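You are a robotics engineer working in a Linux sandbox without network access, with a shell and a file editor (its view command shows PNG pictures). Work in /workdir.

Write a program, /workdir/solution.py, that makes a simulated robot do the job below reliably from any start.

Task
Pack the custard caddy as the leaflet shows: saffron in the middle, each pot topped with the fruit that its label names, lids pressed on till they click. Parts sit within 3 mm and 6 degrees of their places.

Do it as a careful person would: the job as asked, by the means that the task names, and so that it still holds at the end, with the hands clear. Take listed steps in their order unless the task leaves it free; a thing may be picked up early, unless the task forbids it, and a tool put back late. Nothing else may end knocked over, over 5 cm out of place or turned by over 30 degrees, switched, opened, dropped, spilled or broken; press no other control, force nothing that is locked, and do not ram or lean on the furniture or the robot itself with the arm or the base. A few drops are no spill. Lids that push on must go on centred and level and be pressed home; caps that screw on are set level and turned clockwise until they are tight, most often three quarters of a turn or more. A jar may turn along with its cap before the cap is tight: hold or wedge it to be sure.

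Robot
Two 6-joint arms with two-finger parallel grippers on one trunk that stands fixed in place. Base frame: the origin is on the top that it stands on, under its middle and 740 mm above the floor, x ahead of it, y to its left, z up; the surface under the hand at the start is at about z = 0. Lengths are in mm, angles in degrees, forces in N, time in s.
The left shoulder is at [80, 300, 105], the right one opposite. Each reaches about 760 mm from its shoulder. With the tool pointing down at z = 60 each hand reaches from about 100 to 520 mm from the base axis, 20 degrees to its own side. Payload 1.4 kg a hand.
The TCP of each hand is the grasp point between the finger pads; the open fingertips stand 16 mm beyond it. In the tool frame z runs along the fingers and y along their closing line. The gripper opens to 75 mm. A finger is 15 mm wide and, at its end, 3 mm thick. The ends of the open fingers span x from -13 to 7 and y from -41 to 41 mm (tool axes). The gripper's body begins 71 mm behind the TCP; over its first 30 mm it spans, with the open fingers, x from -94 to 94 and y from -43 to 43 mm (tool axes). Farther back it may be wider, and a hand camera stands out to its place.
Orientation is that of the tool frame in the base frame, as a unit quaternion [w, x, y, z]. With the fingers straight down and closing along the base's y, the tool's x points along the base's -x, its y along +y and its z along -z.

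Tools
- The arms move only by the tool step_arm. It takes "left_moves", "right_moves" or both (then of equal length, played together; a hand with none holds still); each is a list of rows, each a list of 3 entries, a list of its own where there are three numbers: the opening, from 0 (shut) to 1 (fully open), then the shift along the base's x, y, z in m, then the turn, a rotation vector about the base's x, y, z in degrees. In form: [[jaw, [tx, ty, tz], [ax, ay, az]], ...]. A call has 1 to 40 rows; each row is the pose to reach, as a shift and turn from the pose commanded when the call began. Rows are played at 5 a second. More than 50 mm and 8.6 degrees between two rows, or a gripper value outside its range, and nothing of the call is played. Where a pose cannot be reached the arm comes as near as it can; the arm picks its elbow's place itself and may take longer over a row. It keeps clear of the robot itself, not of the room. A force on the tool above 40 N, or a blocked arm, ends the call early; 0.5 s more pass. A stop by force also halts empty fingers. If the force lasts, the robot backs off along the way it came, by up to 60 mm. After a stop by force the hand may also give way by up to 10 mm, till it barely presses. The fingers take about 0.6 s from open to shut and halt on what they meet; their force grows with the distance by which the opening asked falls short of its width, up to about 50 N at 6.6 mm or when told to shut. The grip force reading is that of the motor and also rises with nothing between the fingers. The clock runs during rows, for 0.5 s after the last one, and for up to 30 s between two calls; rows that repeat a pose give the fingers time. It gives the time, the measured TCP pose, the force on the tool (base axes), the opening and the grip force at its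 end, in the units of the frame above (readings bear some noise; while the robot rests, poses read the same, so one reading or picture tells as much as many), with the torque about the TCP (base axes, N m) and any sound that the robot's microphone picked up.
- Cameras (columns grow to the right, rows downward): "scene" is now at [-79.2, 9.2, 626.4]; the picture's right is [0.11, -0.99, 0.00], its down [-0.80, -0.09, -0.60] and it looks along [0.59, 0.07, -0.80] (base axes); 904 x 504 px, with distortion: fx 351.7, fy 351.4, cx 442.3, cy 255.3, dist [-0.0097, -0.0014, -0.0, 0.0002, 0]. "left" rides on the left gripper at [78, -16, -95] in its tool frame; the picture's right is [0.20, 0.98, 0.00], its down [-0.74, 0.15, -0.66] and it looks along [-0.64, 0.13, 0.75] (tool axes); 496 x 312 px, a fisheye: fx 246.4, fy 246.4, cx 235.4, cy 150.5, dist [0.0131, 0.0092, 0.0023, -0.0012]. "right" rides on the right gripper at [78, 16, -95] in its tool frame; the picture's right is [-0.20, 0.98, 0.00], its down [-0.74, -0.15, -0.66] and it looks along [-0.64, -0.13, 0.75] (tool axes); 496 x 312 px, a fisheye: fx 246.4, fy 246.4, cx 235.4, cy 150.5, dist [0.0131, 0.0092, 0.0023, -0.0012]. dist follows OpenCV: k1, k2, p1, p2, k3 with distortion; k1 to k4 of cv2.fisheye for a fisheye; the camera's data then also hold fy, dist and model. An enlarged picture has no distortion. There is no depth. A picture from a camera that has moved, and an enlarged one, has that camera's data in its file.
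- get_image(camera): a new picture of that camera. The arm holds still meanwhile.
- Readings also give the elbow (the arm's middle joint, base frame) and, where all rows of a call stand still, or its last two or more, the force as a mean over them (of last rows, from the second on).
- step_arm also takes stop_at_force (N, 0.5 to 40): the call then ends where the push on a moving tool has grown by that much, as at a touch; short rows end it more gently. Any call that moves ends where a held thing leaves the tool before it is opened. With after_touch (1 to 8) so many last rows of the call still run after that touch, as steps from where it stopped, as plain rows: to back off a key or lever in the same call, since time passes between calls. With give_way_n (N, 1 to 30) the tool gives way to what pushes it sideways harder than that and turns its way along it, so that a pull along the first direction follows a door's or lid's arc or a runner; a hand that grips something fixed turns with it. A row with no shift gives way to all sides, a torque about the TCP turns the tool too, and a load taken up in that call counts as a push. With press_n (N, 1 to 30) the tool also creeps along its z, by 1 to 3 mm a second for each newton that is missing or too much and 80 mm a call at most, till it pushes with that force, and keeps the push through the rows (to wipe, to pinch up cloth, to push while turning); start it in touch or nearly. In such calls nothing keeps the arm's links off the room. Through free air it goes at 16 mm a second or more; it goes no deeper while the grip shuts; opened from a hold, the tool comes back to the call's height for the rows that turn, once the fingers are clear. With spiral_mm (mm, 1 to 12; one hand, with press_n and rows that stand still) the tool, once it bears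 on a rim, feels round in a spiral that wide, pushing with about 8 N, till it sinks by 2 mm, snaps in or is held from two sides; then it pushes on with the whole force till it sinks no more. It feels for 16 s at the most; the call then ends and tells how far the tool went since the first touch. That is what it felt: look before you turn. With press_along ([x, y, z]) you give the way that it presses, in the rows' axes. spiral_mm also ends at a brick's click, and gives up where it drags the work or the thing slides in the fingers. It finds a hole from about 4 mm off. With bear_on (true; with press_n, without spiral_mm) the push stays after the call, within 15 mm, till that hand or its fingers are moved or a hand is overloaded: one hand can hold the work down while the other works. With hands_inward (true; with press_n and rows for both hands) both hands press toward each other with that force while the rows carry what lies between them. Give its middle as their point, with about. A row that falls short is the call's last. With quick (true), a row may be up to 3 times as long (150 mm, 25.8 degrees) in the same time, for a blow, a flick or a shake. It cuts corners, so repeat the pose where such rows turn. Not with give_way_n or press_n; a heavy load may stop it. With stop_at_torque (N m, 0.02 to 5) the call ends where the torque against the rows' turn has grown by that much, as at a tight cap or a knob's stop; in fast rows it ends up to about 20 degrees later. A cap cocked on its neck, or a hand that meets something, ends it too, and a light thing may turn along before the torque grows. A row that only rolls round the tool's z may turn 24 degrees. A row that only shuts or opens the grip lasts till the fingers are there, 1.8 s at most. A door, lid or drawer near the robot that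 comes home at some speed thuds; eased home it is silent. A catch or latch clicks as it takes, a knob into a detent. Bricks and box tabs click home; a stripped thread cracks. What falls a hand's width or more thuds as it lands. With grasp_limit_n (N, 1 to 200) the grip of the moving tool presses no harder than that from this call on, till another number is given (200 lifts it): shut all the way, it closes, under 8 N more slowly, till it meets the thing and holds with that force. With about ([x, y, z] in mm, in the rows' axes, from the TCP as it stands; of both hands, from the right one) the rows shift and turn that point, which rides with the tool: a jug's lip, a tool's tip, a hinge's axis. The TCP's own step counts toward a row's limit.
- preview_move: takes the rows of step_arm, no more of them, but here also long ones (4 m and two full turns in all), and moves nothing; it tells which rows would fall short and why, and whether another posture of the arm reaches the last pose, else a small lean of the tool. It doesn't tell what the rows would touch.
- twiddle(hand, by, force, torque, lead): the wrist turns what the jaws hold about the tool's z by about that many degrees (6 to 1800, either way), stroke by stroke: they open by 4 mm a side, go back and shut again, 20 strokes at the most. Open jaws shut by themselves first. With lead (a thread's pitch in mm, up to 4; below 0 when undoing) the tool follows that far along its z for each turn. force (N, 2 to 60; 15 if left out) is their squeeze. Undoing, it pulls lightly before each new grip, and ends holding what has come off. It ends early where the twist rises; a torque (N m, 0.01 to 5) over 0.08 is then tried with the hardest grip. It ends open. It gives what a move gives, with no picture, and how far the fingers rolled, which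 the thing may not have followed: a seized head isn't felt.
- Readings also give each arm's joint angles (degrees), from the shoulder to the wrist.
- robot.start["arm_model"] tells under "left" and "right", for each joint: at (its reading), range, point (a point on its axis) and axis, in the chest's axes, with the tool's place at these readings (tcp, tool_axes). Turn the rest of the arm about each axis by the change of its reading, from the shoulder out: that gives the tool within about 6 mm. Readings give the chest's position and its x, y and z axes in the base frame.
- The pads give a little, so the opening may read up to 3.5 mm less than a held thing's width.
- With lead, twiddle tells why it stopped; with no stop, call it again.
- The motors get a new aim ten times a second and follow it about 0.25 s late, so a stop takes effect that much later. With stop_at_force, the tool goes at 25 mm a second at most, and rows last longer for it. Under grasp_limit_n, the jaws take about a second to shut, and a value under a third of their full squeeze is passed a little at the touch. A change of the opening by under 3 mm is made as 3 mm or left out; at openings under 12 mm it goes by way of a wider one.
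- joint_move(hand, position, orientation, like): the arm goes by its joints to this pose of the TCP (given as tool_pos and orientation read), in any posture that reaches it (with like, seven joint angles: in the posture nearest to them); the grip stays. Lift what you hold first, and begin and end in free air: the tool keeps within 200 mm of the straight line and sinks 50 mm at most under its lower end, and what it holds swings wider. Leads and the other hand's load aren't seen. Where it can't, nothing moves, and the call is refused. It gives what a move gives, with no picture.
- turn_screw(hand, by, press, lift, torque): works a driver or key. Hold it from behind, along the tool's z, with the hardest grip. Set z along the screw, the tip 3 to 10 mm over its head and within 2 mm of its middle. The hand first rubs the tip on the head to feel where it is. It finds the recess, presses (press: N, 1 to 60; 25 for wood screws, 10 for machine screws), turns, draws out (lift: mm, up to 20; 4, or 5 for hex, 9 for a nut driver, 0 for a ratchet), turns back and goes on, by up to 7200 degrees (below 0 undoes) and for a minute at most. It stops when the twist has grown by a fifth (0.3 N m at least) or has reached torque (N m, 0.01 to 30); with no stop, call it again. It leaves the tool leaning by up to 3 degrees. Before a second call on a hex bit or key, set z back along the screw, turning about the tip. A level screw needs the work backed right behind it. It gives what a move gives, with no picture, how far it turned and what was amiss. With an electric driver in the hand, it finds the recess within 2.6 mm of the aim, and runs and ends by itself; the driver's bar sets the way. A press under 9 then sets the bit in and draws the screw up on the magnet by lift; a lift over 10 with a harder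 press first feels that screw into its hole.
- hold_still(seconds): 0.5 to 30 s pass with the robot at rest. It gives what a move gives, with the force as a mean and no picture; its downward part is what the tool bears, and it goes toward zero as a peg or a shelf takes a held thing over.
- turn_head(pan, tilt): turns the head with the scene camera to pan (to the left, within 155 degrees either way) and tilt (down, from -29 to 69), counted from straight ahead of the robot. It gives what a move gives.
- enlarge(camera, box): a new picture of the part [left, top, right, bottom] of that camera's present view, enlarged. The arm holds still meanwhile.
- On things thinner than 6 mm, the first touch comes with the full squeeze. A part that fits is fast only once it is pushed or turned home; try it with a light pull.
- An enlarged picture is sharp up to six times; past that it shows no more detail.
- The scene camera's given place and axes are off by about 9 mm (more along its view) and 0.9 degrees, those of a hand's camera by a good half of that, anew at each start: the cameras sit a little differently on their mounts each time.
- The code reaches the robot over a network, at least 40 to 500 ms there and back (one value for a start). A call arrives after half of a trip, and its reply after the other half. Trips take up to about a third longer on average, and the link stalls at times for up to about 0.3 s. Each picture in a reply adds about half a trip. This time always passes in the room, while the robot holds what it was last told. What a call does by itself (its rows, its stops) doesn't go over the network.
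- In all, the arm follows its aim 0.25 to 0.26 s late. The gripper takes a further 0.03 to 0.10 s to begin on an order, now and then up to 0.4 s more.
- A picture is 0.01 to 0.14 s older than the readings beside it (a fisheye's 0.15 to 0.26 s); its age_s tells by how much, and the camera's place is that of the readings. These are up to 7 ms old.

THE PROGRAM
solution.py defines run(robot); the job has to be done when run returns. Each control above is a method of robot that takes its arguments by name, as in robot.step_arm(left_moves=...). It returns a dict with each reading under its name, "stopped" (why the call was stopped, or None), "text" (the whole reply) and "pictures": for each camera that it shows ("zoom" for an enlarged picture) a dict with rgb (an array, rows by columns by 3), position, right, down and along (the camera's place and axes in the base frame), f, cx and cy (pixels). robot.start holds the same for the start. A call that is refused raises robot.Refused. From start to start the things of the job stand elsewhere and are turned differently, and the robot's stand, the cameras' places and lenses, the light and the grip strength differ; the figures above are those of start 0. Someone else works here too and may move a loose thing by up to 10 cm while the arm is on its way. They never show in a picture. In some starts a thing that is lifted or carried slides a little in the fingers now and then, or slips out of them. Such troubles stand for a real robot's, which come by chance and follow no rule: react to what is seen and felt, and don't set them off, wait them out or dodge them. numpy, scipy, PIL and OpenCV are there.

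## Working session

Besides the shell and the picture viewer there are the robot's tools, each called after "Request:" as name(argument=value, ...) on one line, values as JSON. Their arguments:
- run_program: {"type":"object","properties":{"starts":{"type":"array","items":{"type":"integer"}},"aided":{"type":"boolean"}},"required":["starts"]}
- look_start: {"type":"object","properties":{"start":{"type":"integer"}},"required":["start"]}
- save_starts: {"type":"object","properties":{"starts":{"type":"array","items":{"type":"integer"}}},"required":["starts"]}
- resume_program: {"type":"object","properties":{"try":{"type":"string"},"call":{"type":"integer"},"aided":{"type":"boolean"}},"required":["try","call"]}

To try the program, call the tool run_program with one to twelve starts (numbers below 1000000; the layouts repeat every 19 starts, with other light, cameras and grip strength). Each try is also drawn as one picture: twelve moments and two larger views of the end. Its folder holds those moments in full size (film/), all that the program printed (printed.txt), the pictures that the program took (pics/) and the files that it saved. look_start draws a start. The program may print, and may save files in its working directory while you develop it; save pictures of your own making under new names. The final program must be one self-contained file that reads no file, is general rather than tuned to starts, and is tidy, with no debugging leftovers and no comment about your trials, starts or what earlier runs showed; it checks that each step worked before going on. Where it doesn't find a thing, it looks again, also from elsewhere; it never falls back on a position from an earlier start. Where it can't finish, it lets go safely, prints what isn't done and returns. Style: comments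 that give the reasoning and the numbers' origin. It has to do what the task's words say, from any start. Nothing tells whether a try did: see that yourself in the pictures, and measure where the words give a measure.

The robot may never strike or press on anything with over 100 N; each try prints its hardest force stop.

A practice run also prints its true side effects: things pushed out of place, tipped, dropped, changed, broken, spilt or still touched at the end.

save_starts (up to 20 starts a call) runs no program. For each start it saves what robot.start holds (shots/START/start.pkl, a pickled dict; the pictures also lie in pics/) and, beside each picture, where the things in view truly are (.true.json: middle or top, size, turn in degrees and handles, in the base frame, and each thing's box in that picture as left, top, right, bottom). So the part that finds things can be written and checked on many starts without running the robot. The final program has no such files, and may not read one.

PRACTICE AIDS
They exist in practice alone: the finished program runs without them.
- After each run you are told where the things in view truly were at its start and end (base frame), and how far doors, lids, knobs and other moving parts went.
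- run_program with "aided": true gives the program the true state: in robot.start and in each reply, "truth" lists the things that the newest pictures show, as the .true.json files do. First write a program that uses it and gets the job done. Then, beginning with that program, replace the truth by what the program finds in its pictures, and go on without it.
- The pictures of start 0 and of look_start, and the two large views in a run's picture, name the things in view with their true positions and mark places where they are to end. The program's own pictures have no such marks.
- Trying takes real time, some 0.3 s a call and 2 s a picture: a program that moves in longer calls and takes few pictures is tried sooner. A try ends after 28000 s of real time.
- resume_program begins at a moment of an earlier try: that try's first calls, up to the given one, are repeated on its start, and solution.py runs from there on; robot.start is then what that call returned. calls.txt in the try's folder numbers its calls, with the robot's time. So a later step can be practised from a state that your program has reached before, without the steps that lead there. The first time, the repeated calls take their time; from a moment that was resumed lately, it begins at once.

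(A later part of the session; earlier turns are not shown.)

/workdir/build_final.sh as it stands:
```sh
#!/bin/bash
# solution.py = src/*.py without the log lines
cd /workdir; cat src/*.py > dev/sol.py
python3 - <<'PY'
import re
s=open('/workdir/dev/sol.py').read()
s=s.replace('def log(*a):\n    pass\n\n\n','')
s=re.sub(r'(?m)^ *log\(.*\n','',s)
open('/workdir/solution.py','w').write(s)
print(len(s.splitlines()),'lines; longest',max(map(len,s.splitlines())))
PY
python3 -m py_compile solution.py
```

```bash
cd /workdir && grep -n "TROUBLE" runs/076_start*/trace.txt | cut -c1-200; cat dev/raw.py; cat dev/tr.py
```

```text
runs/076_start380/trace.txt:231:481 TROUBLE something is in the fingers' way at the banana
runs/076_start380/trace.txt:256:549 TROUBLE something is in the fingers' way at the banana
runs/076_start381/trace.txt:37:88 TROUBLE the pot isn't where it was
runs/076_start381/trace.txt:148:311 TROUBLE something is in the fingers' way at the banana
runs/076_start381/trace.txt:173:371 TROUBLE something is in the fingers' way at the banana
runs/076_start381/trace.txt:366:717 TROUBLE the lid doesn't sit in the fingers as it should
runs/076_start382/trace.txt:161:323 TROUBLE something is in the fingers' way at the banana
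runs/076_start383/trace.txt:69:137 TROUBLE the pot isn't where it was
runs/076_start383/trace.txt:248:504 TROUBLE the fingers missed the banana
runs/076_start385/trace.txt:161:327 TROUBLE something is in the fingers' way at the banana
runs/076_start385/trace.txt:182:381 TROUBLE something is in the fingers' way at the banana
runs/076_start385/trace.txt:221:465 TROUBLE something is in the fingers' way at the grape
runs/076_start385/trace.txt:237:511 TROUBLE something is in the fingers' way at the grape
runs/076_start385/trace.txt:253:555 TROUBLE something is in the fingers' way at the grape
runs/076_start385/trace.txt:349:743 TROUBLE the strawberry slipped in the fingers
runs/076_start385/trace.txt:351:744 TROUBLE the strawberry slipped in the fingers
runs/076_start392/trace.txt:232:466 TROUBLE something is in the fingers' way at the banana
runs/076_start392/trace.txt:262:523 TROUBLE the fingers missed the banana
# raw.py RUN START lo hi : replies
from rp import *
r=rec(int(sys.argv[1]),int(sys.argv[2]))
for k,(name,kw,q) in enumerate(r['log'],1):
    if int(sys.argv[3])<=k<=int(sys.argv[4]):
        if name=='step_arm':
            side='left' if 'left_moves' in kw else 'right';m=kw[side+'_moves']
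            print(k,side,len(m),'jaw %.1f'%(m[-1][0]*75),np.round(np.array(m[-1][1])*1000,1),{a:b for a,b in kw.items() if 'moves' not in a},'->',q[side+'_tool_pos'],'w',q[side+'_gripper_width'],'f',q[side+'_finger_force'],'F',q[side+'_force'],q.get('heard') or '',(q['stopped'] or '')[:70])
        else: print(k,name)
# truth history of one thing: tr.py RUN START word [lo hi]
from rp import *
a=sys.argv;r=rec(int(a[1]),int(a[2]));last=None;lo,hi=(int(a[4]),int(a[5])) if len(a)>4 else (0,9999)
for k,(name,kw,q) in enumerate(r['log'],1):
    t=[(x['centre'],x['yaw'],x['tilt']) for x in q.get('truth',[]) if a[3] in x['name']]
    if t and t!=last and lo<=k<=hi: print(k,name[:4],str(t).replace('.0',''),q.get('heard') or '',end=' | ')
    if t: last=t
print()
```

```bash
cd /workdir && sed -n 205,260p runs/076_start380/trace.txt | cut -c1-220; cd dev; python3 raw.py 76 380 466 482; python3 tr.py 76 380 banana 400 600
```

```text
419 seeds [-0.0, 0.01, 1.0]
421 inspect banana sc 0.80 sh 1.00 d [ 0.1 -1.4 -0. ] [ 0.4  0.3 -0. ] tilt 0
421 seeds [0.0, 0.0, 1.0]
426 inspect banana sc 0.88 sh 1.00 d [-0.3  0.1 -0. ] [ 0.8 -0.1 -0. ] tilt 1
426 seeds [0.0, -0.01, 1.0]
428 caddy caddy sc 0.80 sh 0.42 d [ 1.4  1.7 -0.3] [0.3 0.1 0.3] tilt 0
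429 inspect banana sc 0.83 sh 1.00 d [-0.2  0.  -0. ] [ 0.3 -0.2 -0. ] tilt 1
435 inspect banana sc 0.84 sh 1.00 d [-0.4  0.3 -0.1] [-0.5  0.5  0. ] tilt 1
435 before grip [-0.1  0.4  1.6] [ 0.4 -0.7  0. ] F [-0.3, 0.5, 0.0] w 36.1   
436 gripped w 26.4 f 1.3
438 in hand banana sc 0.89 sh 0.64 d [ 1.2 -0.1  1.8] [-0.3 -1.4 -0. ] tilt 1 (0.89 0.89)
440 in hand banana sc 0.93 sh 0.64 d [ 0.8 -0.9  1.8] [-1.1 -1.2 -0. ] tilt 0 (0.93 0.93)
441 caddy caddy sc 0.89 sh 0.31 d [-0.2 -0.3  0. ] [-0.1 -0.1  0. ] tilt 0
443 in hand banana sc 0.80 sh 0.64 d [ 0.8 -0.9  1.8] [-1.1 -1.2 -0. ] tilt 0 (0.80 0.83)
444 caddy caddy sc 0.88 sh 0.31 d [-0.2 -0.2 -0.1] [ 0.   0.  -0.1] tilt 0
448 caddy caddy sc 0.85 sh 0.30 d [-0.8 -0.4 -0.3] [ 0.   0.  -0.1] tilt 0
455 caddy caddy sc 0.86 sh 0.29 d [-0.3 -0.5  0.1] [-0.  -0.1 -0. ] tilt 0
455 down [ 0.3 -0.  -0.8] [0.  0.2 0.2] F [-0.2, 0.0, -1.5] w 26.4 3.5  
459 caddy caddy sc 0.71 sh 0.54 d [0.2 0.1 0.5] [0.1 0.1 0.1] tilt 0
460 placed banana sc 0.81 sh 1.00 d [ 0.5  1.  -0. ] [-1.2 -0.3 -0. ] tilt 1 (0.81 0.82) TRUE tilt 0 z [55.0, 71.0] local [49.2 49.9 63. ] yaw 68 seen [48.9 50.4 63.2] yaw -100
460 plan banana banana cost 10.8 right final (True, True, 2) lean 22 at [395. -40.  63.]
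463 inspect banana sc 0.83 sh 1.00 d [-0.9  1.1 -0. ] [1.  0.2 0. ] tilt 0
463 seeds [-0.0, 0.0, 1.0]
465 caddy caddy sc 0.77 sh 0.36 d [ 1.1  0.2 -0.3] [-0.1 -0.  -0.3] tilt 0
466 inspect banana sc 0.81 sh 1.00 d [ 0.8 -1.4 -0.1] [ 0.1  0.2 -0. ] tilt 0
472 inspect banana sc 0.85 sh 1.00 d [-1.3  1.3  0.1] [-0.1 -0.   0. ] tilt 0
481 TROUBLE something is in the fingers' way at the banana
492 survey cad[348,16,14] gra[491,-253,11] lem[351,186,20] lid[412,-436,21] lid[290,-451,21] lid[408,-256,31] lid[335,-263,31]
494 caddy caddy sc 0.82 sh 0.51 d [-0.1  0.7 -0.4] [-0.   0.   0.1] tilt 0
496 search 
496 fallen banana [397. -39.  66.] t1 0.70 1.00 0.84 TRUE off [-0.  0.  4.] t0
498 caddy caddy sc 0.82 sh 0.49 d [ 1.6 -0.9  0.1] [-0.  -0.1 -0.3] tilt 0
502 caddy caddy sc 0.81 sh 0.38 d [-0.6  0.4  0.1] [ 0.1 -0.1  0.2] tilt 0
504 pinpoint banana [397. -39.  67.] t1 -> t1 value 0.65 TRUE off [ 2. -0. -1.] t0
507 caddy caddy sc 0.80 sh 0.44 d [-1.7 -1.5  0.1] [ 0.   0.4 -0.2] tilt 0
508 placed apple sc 0.86 sh 1.00 d [-0.   0.9 -0. ] [0.5 2.3 0.8] tilt 2 (0.86 0.86) TRUE tilt 0 z [55.0, 77.0] local [-50.8  49.9  66. ] yaw 0 seen [-50.9  49.8  65.9] yaw 1
510 caddy caddy sc 0.76 sh 0.50 d [-1.5  0.8  0.2] [0.1 0.1 0.1] tilt 0
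511 placed strawberry sc 0.88 sh 1.00 d [-0.4 -0.   0. ] [ 0.   0.  -2.5] tilt 0 (0.88 0.90) TRUE tilt 0 z [55.0, 84.0] local [-50.7 -51.   69. ] yaw -2 seen [-49.9 -50.6  69.6] yaw -3
514 caddy caddy sc 0.82 sh 0.39 d [ 1.8  0.9 -0.4] [-0.2 -0.2  0.2] tilt 0
515 placed pot sc 0.67 sh 0.88 d [0.4 0.8 0.3] [0.8 0.3 0. ] tilt 1 (0.67 0.77) TRUE tilt 0 z [11.0, 64.0] local [ 49.1 -50.1  38. ] yaw 100 seen [ 49.1 -49.8  38. ] yaw 0
518 caddy caddy sc 0.77 sh 0.44 d [-0.4 -1.7  0.2] [-0.1  0.  -0.1] tilt 0
519 placed tin sc 0.83 sh 0.82 d [0.3 0.1 0.9] [-0.   0.4  0. ] tilt 0 (0.83 0.83) TRUE tilt 0 z [11.0, 50.0] local [ 0.6  0.6 31. ] yaw 152 seen [-0.1  0.2 31.3] yaw 0
519 plan banana banana cost 10.5 right final (True, True, 3) lean 15 at [398. -41.  62.]
525 inspect banana sc 0.82 sh 1.00 d [1.3 2.4 0. ] [0.5 0.  0. ] tilt 0
525 seeds [0.0, 0.0, 1.0]
531 inspect banana sc 0.83 sh 1.00 d [-0.7 -3.3  0. ] [-0.  0. -0.] tilt 0
531 seeds [0.0, 0.0, 1.0]
536 inspect banana sc 0.83 sh 1.00 d [0.7 3.  0. ] [-0.4  0.2 -0. ] tilt 1
536 seeds [0.0, 0.01, 1.0]
541 caddy caddy sc 0.84 sh 0.32 d [ 0.6 -0.3 -0.2] [ 0.  -0.1 -0. ] tilt 0
542 inspect banana sc 0.80 sh 1.00 d [-1.6 -2.5  0.1] [ 0.6 -0.   0. ] tilt 0
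549 TROUBLE something is in the fingers' way at the banana
560 survey cad[348,16,14] gra[491,-253,11] lem[351,186,20] lid[412,-436,21] lid[290,-451,21] lid[408,-256,31] lid[335,-263,31]
562 caddy caddy sc 0.82 sh 0.50 d [-0.3  1.1 -0.2] [ 0.  -0.   0.1] tilt 0
564 search 
564 fallen banana [396. -39.  66.] t119 0.66 1.00 0.85 TRUE off [-0.  1.  3.] t0
466 enlarge
467 right 7 jaw 35.9 [  0.9  10.2 -32.9] {} -> [409.5, -59.1, 88.8] w 35.7 f 0.0 F [-0.7, -0.7, -0.4]  
468 right 3 jaw 35.9 [ 0.2 -1.8  6.7] {} -> [408.8, -60.9, 89.9] w 35.7 f 0.1 F [0.9, 0.4, 0.6]  
469 right 3 jaw 35.9 [1.1 1.2 1.5] {} -> [409.8, -60.3, 91.8] w 35.7 f 0.0 F [1.1, -0.3, 0.6]  
470 right 5 jaw 35.9 [ -1.    6.9 -21.6] {} -> [410.2, -55.1, 78.6] w 35.5 f 0.0 F [-0.5, -0.7, 4.1]  
471 right 3 jaw 35.9 [-0.4  1.6 -2.5] {} -> [410.2, -54.7, 78.4] w 35.5 f 0.0 F [-3.6, -2.8, 3.2]  
472 enlarge
473 right 3 jaw 35.9 [-1.6  1.8 -2.4] {} -> [410.2, -54.2, 78.3] w 35.5 f 0.1 F [1.0, -0.3, 4.7]  
474 right 3 jaw 35.9 [-1.4  1.8 -2. ] {} -> [410.3, -53.8, 78.3] w 35.5 f 0.0 F [-1.5, -2.2, 3.8]  
475 right 3 jaw 35.9 [-1.5  1.4 -1.8] {} -> [410.0, -53.4, 78.3] w 35.5 f 0.0 F [3.0, -1.2, 6.7]  
476 right 3 jaw 35.9 [-1.2  0.8 -2. ] {} -> [410.0, -53.6, 77.9] w 35.5 f 0.1 F [0.1, -3.1, 5.1]  
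477 right 3 jaw 35.9 [-0.7  1.7 -0.6] {} -> [410.5, -53.1, 78.1] w 35.5 f 0.1 F [0.3, -2.4, 5.2]  
478 right 3 jaw 35.9 [-1.7  0.7 -1.8] {} -> [410.8, -52.6, 78.3] w 35.5 f 0.0 F [-0.3, -2.4, 6.5]  
479 right 3 jaw 35.9 [-2.   0.2 -0.9] {} -> [410.4, -52.7, 78.1] w 35.5 f 0.0 F [0.7, -3.1, 7.8]  
480 right 3 jaw 35.9 [10.7 -6.4 13.6] {} -> [410.9, -53.0, 78.6] w 35.5 f 0.2 F [-0.9, -1.4, 2.9]  
481 right 4 jaw 32.3 [ 1.3 -1.   0.3] {'grasp_limit_n': 6} -> [412.9, -52.4, 78.6] w 32.7 f 0.2 F [-1.0, -1.1, 1.6]  
482 right 10 jaw 32.3 [ 1.1 -0.8 49. ] {} -> [413.0, -52.2, 121.7] w 32.7 f 0.0 F [-1.3, -1.0, -0.9]  
401 step [([405, -46, 77], 10, 1)]  | 404 step [([408, -43, 71], 10, 1)]  | 405 step [([408, -43, 71], 10, 2)]  | 406 step [([410, -46, 73], 11, 2)]  | 407 step [([407, -44, 70], 10, 2)]  | 408 step [([408, -45, 72], 10, 2)]  | 410 step [([408, -45, 63], 10, 0)]  | 436 step [([409, -44, 65], 10, 0)]  | 437 step [([409, -44, 105], 10, 0)]  | 439 step [([406, -43, 86], -30, 2)]  | 442 step [([407, -43, 76], -30, 1)]  | 445 step [([407, -43, 64], -30, 1)]  | 446 step [([408, -45, 69], -30, 1)]  | 447 step [([408, -45, 67], -30, 1)]  | 449 step [([408, -43, 65], -30, 1)]  | 450 step [([408, -44, 66], -30, 1)]  | 451 step [([408, -45, 69], -30, 1)]  | 453 step [([407, -44, 66], -30, 2)]  | 454 step [([407, -45, 66], -30, 1)]  | 456 step [([408, -44, 63], -30, 0)]  | 475 step [([408, -44, 63], -29, 0)]  | 477 step [([409, -44, 63], -29, 1)]  | 478 step [([409, -43, 63], -29, 1)]  | 479 step [([408, -44, 63], -28, 0)]  | 481 step [([411, -44, 63], -30, 0)]  | 544 step [([411, -44, 63], -29, 0)]  | 547 step [([411, -45, 63], -29, 1)]  | 548 step [([411, -45, 63], -29, 0)]  | 
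```

```bash
cd /workdir && sed -n 135,175p runs/076_start381/trace.txt | cut -c1-220; cd dev; python3 raw.py 76 381 296 312; python3 tr.py 76 381 banana 250 400
```

```text
275 caddy caddy sc 0.78 sh 0.21 d [-0.2  0.1  0.1] [ 0.  -0.2 -0.1] tilt 0
275 down [ 0.9  0.2 -0.3] [-0.1  0.2 -0.1] F [-1.6, 0.4, -0.1] w 26.7 3.5  
279 caddy caddy sc 0.77 sh 0.53 d [-0.6 -1.5  1. ] [-0.1  0.   0. ] tilt 0
280 placed banana sc 0.76 sh 1.00 d [ 0.8 -0.1  0. ] [-1.1  0.1 -0. ] tilt 1 (0.76 0.78) TRUE tilt 0 z [55.0, 71.0] local [50.  50.5 63. ] yaw 136 seen [50.1 50.8 63.2] yaw 125
280 plan banana banana cost 10.0 right final (True, True, 2) lean 15 at [ 364. -157.   64.]
286 inspect banana sc 0.79 sh 1.00 d [-1.   1.3 -0. ] [ 0.9 -0.4  0. ] tilt 0
286 seeds [-0.01, 0.0, 1.0]
290 inspect banana sc 0.79 sh 1.00 d [ 1.7 -2.2 -0. ] [1.5 0.5 0. ] tilt 1
290 seeds [0.0, -0.02, 1.0]
294 inspect banana sc 0.81 sh 1.00 d [-0.9  2.9 -0. ] [-1.5 -0.5 -0. ] tilt 0
294 seeds [-0.01, 0.0, 1.0]
298 caddy caddy sc 0.72 sh 0.42 d [ 0.3  0.9 -1.6] [ 0.  -0.1 -0.3] tilt 0
299 inspect banana sc 0.85 sh 1.00 d [ 0.7 -1.9 -0.2] [1.2 0.5 0. ] tilt 1
311 TROUBLE something is in the fingers' way at the banana
322 survey cad[310,-107,14] str[140,-189,15] gra[155,-257,11] lem[308,75,20] lid[294,-582,26] lid[386,-506,31] lid[368,-423,31] lid[257,-431,31]
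324 caddy caddy sc 0.69 sh 0.47 d [ 0.5  1.2 -0.6] [ 0.1 -0.1 -0. ] tilt 0
326 search 
326 fallen banana [ 367. -158.   65.] t2 0.75 1.00 0.94 TRUE off [-0. -1.  3.] t0
328 caddy caddy sc 0.66 sh 0.52 d [ 0.3 -0.8 -0. ] [-0.2 -0.1  0.1] tilt 0
332 caddy caddy sc 0.62 sh 0.34 d [0.5 0.6 0.6] [ 0.1 -0.1  0. ] tilt 0
334 pinpoint banana [ 368. -158.   66.] t2 -> t1 value 0.62 TRUE off [-0. -1. -0.] t0
336 caddy caddy sc 0.67 sh 0.60 d [-0.8 -1.  -0.5] [-0.1  0.2 -0.2] tilt 0
337 placed apple sc 0.87 sh 1.00 d [-0.8 -0.1 -0. ] [-0.2  0.7 -0.3] tilt 1 (0.87 0.88) TRUE tilt 0 z [55.0, 77.0] local [-50.   48.5  66. ] yaw 0 seen [-49.9  49.2  65.9] yaw -0
339 caddy caddy sc 0.61 sh 0.42 d [-1.7  1.1 -0.1] [-0.   0.3  0.4] tilt 0
340 placed pot sc 0.47 sh 0.90 d [ 0.4  0.9 -1.2] [ 0.1  0.5 -0. ] tilt 0 (0.47 0.53) TRUE tilt 0 z [11.0, 64.0] local [-51.  -50.5  38. ] yaw 35 seen [-50.9 -49.7  36.5] yaw -0
342 caddy caddy sc 0.72 sh 0.40 d [ 0.6 -1.6  0.2] [-0.2 -0.2 -0.3] tilt 0
343 placed pot sc 0.63 sh 1.00 d [-0.6 -0.2  0.5] [ 0.5 -0.2 -0. ] tilt 1 (0.63 0.53) TRUE tilt 0 z [11.0, 64.0] local [ 50.  -51.5  38. ] yaw 110 seen [ 50.3 -50.6  38.2] yaw -0
345 caddy caddy sc 0.67 sh 0.48 d [-0.5  2.2 -0.2] [ 0.2 -0.   0.1] tilt 0
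346 placed tin sc 0.75 sh 1.00 d [-0.4 -0.2 -0.3] [-0.2 -0.3 -0. ] tilt 0 (0.75 0.73) TRUE tilt 0 z [11.0, 50.0] local [ 0.  -1.5 31. ] yaw -171 seen [ 0.2 -0.3 30.1] yaw -0
346 plan banana banana cost 10.9 right final (True, True, 2) lean 22 at [ 366. -157.   62.]
351 inspect banana sc 0.82 sh 1.00 d [ 2.7 -0.6  0. ] [-0.9 -0.4  0. ] tilt 0
351 seeds [-0.0, 0.01, 1.0]
356 inspect banana sc 0.78 sh 1.00 d [-1.3 -1.9  0. ] [ 0.   0.6 -0. ] tilt 0
356 seeds [0.01, 0.0, 1.0]
360 inspect banana sc 0.84 sh 1.00 d [0.6 1.4 0. ] [ 1.5 -0.1 -0. ] tilt 1
360 seeds [0.0, -0.02, 1.0]
364 caddy caddy sc 0.56 sh 0.29 d [ 0.5 -1.2  0.2] [-0.  -0.2  0. ] tilt 0
365 inspect banana sc 0.74 sh 1.00 d [-1.7  1.6 -0.2] [-0.2 -0.  -0. ] tilt 1
371 TROUBLE something is in the fingers' way at the banana
382 survey cad[310,-107,14] str[140,-189,15] gra[155,-257,11] lem[308,75,20] lid[294,-582,26] lid[386,-506,31] lid[368,-423,31] lid[257,-431,31]
384 caddy caddy sc 0.67 sh 0.48 d [ 0.8  0.2 -0.6] [ 0.  -0.2 -0.1] tilt 0
296 right 4 jaw 35.8 [0. 0. 0.] {'grasp_limit_n': 200} -> [335.6, -135.9, 167.7] w 35.4 f 0.0 F [0.6, -0.5, -0.3]  
297 right 16 jaw 35.8 [ 22.2 -34.3 -42.8] {} -> [357.6, -169.8, 126.0] w 35.4 f 0.1 F [0.3, 0.5, -0.1]  
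298 enlarge
299 enlarge
300 right 7 jaw 35.8 [  5.8  10.2 -35.4] {} -> [364.6, -161.0, 92.1] w 35.4 f 0.0 F [-0.5, 0.1, 1.2]  
301 right 3 jaw 35.8 [-0.3 -0.5  4.7] {} -> [364.3, -160.0, 93.0] w 35.4 f 0.0 F [1.4, 0.3, 0.7]  
302 right 3 jaw 35.8 [ 0.2 -1.5  1.3] {} -> [364.2, -161.0, 94.1] w 35.4 f 0.1 F [1.4, -0.4, 0.2]  
303 right 5 jaw 35.8 [  2.7   7.3 -19.8] {} -> [366.2, -155.8, 81.7] w 35.4 f 0.0 F [-0.7, -0.9, 3.8]  
304 right 3 jaw 35.8 [ 0.5  1.5 -2.9] {} -> [368.5, -155.6, 81.2] w 35.4 f 0.1 F [1.0, -1.0, 3.8]  
305 right 3 jaw 35.8 [-2.   0.7 -2.5] {} -> [368.9, -155.6, 80.9] w 35.4 f 0.0 F [-0.2, -0.9, 7.3]  
306 right 3 jaw 35.8 [-0.4  1.5 -0.4] {} -> [368.5, -155.3, 80.9] w 35.4 f 0.0 F [-2.0, -2.7, 4.5]  
307 right 3 jaw 35.8 [-2.1  0.3 -2.8] {} -> [368.6, -155.2, 80.7] w 35.4 f 0.1 F [-0.9, -1.6, 6.3]  
308 right 3 jaw 35.8 [-1.8  0.4 -2.1] {} -> [368.8, -155.2, 80.7] w 35.4 f 0.1 F [-1.2, -2.6, 6.6]  
309 right 3 jaw 35.8 [-1.9  0.4 -2. ] {} -> [368.7, -155.0, 80.6] w 35.4 f 0.4 F [-0.6, -1.7, 7.9]  
310 right 3 jaw 35.8 [10.  -3.4 12.7] {} -> [369.3, -155.3, 81.4] w 35.4 f 0.1 F [-0.1, -0.2, 3.5]  
311 right 4 jaw 32.3 [ 3.3 -0.2  4.3] {'grasp_limit_n': 6} -> [371.6, -154.3, 81.7] w 32.4 f 0.0 F [-0.5, 0.2, 0.7]  
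312 right 10 jaw 32.3 [ 0.6 -0.6 54.4] {} -> [373.2, -154.2, 131.7] w 32.4 f 0.1 F [-0.4, 0.1, -0.1]  
264 step [([235, 34, 13], 10, 27)]  | 265 step [([235, 33, 54], 9, 27)]  | 267 step [([367, -149, 85], 46, 1)]  | 270 step [([369, -150, 79], 46, 1)]  | 273 step [([370, -149, 63], 46, 1)]  | 274 step [([371, -150, 67], 46, 1)]  | 276 step [([371, -150, 63], 46, 0)]  | 304 step [([372, -152, 63], 49, 0)]  | 305 step [([373, -151, 63], 49, 1)]  | 306 step [([372, -151, 63], 50, 0)]  | 307 step [([373, -151, 63], 50, 0)]  | 311 step [([375, -152, 63], 50, 0)]  | 367 step [([375, -150, 63], 48, 0)]  | 371 step [([376, -155, 63], 47, 0)]  | 372 step [([375, -155, 63], 47, 0)]  | 
```

```bash
cd /workdir && grep -n '"plan"' -A6 dev/trace.py | head -30; for r in 067 069 070 071; do for d in runs/${r}_start*; do echo -n "$(basename $d): "; for f in banana strawberry grape apple; do echo -n "$f $(grep -c "placed $f" $d/trace.txt)/$(grep "plan $f" $d/trace.txt | grep -c ' 6[0-9]\.\]') "; done; grep TROUBLE $d/trace.txt | cut -d' ' -f3- | tr '\n' ';' | cut -c1-150; echo; done; done
```

```text
067_start300: banana 2/0 strawberry 2/0 grape 2/0 apple 2/0 the pot isn't where it was;

067_start301: banana 2/2 strawberry 4/0 grape 4/0 apple 4/0 the banana slipped in the fingers;the banana slipped in the fingers;

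067_start302: banana 2/0 strawberry 2/0 grape 2/0 apple 2/0 
067_start303: banana 2/0 strawberry 2/0 grape 2/0 apple 4/1 
067_start304: banana 2/0 strawberry 2/0 grape 2/0 apple 2/0 
067_start305: banana 2/0 strawberry 2/0 grape 2/0 apple 2/0 
067_start306: banana 2/0 strawberry 2/0 grape 3/0 apple 2/0 
067_start307: banana 2/0 strawberry 3/0 grape 2/0 apple 3/0 the banana can't be put there from this grip;

067_start308: banana 2/0 strawberry 2/0 grape 4/1 apple 2/0 
067_start310: banana 2/0 strawberry 2/0 grape 3/0 apple 2/0 the lid isn't where it was;

067_start317: banana 2/0 strawberry 2/0 grape 2/0 apple 2/0 
067_start318: banana 2/0 strawberry 2/0 grape 2/0 apple 2/0 
069_start330: banana 2/0 strawberry 2/0 grape 3/0 apple 2/0 the lid isn't where it was;

069_start331: banana 2/0 strawberry 2/0 grape 2/0 apple 4/0 
069_start332: banana 2/0 strawberry 2/0 grape 2/0 apple 2/0 
069_start333: banana 2/0 strawberry 2/0 grape 2/0 apple 2/0 the pot isn't where it was;

069_start334: banana 2/0 strawberry 4/1 grape 3/0 apple 2/0 
069_start335: banana 2/0 strawberry 2/0 grape 2/0 apple 2/0 
069_start336: banana 2/0 strawberry 2/0 grape 2/0 apple 2/0 
069_start337: banana 2/0 strawberry 2/0 grape 2/0 apple 2/0 
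069_start338: banana 2/0 strawberry 2/0 grape 2/0 apple 2/0 the pot isn't where it was;

069_start339: banana 3/0 strawberry 3/0 grape 3/0 apple 3/0 the lid isn't where it was;

070_start340: banana 3/0 strawberry 3/0 grape 5/1 apple 2/0 the lid isn't where it was;

070_start341: banana 7/6 strawberry 9/0 grape 9/0 apple 9/1 the apple slipped in the fingers;the apple slipped in the fingers;the banana slipped in the fingers;the banana isn't where it was;the fingers missed t

070_start342: banana 4/0 strawberry 5/0 grape 2/0 apple 4/0 something is in the fingers' way at the grape;something is in the fingers' way at the grape;

070_start343: banana 2/0 strawberry 2/0 grape 2/0 apple 2/0 the caddy isn't where it was;

070_start344: banana 3/0 strawberry 3/0 grape 3/0 apple 3/0 the right arm was stopped: something is in its way;

070_start345: banana 2/0 strawberry 4/0 grape 2/0 apple 4/0 the banana can't be put there from this grip;the banana can't be put there from this grip;

070_start346: banana 2/0 strawberry 2/0 grape 2/0 apple 2/0 
070_start347: banana 3/0 strawberry 2/0 grape 4/1 apple 2/0 something is in the fingers' way at the grape;

070_start348: banana 2/0 strawberry 2/0 grape 2/0 apple 2/0 
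070_start349: banana 2/0 strawberry 2/0 grape 2/0 apple 2/0 
070_start350: banana 2/0 strawberry 2/0 grape 2/0 apple 2/0 
070_start351: banana 2/0 strawberry 2/0 grape 2/0 apple 2/0 
071_start352: banana 3/0 strawberry 3/0 grape 5/1 apple 4/1 
071_start353: banana 2/0 strawberry 2/0 grape 3/0 apple 2/0 
071_start354: banana 2/0 strawberry 2/0 grape 2/0 apple 2/0 the pot slipped in the fingers;the pot slipped in the fingers;

071_start355: banana 2/0 strawberry 2/0 grape 2/0 apple 2/0 
071_start356: banana 2/0 strawberry 2/0 grape 2/0 apple 2/0 
071_start357: banana 2/0 strawberry 2/0 grape 2/0 apple 2/0 
071_start358: banana 2/0 strawberry 6/0 grape 3/0 apple 3/0 the left arm was stopped: something is in its way;

071_start359: banana 2/0 strawberry 2/0 grape 2/0 apple 2/0 the tin isn't where it was;something is in the fingers' way at the apple;something is in the fingers' way at the apple;

071_start360: banana 4/1 strawberry 2/0 grape 2/0 apple 2/0 the tin isn't where it was;

071_start361: banana 3/0 strawberry 3/0 grape 2/0 apple 3/0 something is in the fingers' way at the grape;

071_start365: banana 3/0 strawberry 2/0 grape 2/0 apple 2/0 
071_start367: banana 2/0 strawberry 2/0 grape 2/0 apple 2/0 the pot isn't where it was;
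```

```bash
cd /workdir && cp -r src tmp/src_bak17 && ./build_final.sh && grep -n "log(\|_RESUME\|pickle\|open(" solution.py
```

```text
2532 lines; longest 120
369:            light, logs = np.log(cv2.cvtColor(rgb, cv2.COLOR_RGB2GRAY)), np.log(rgb)
```

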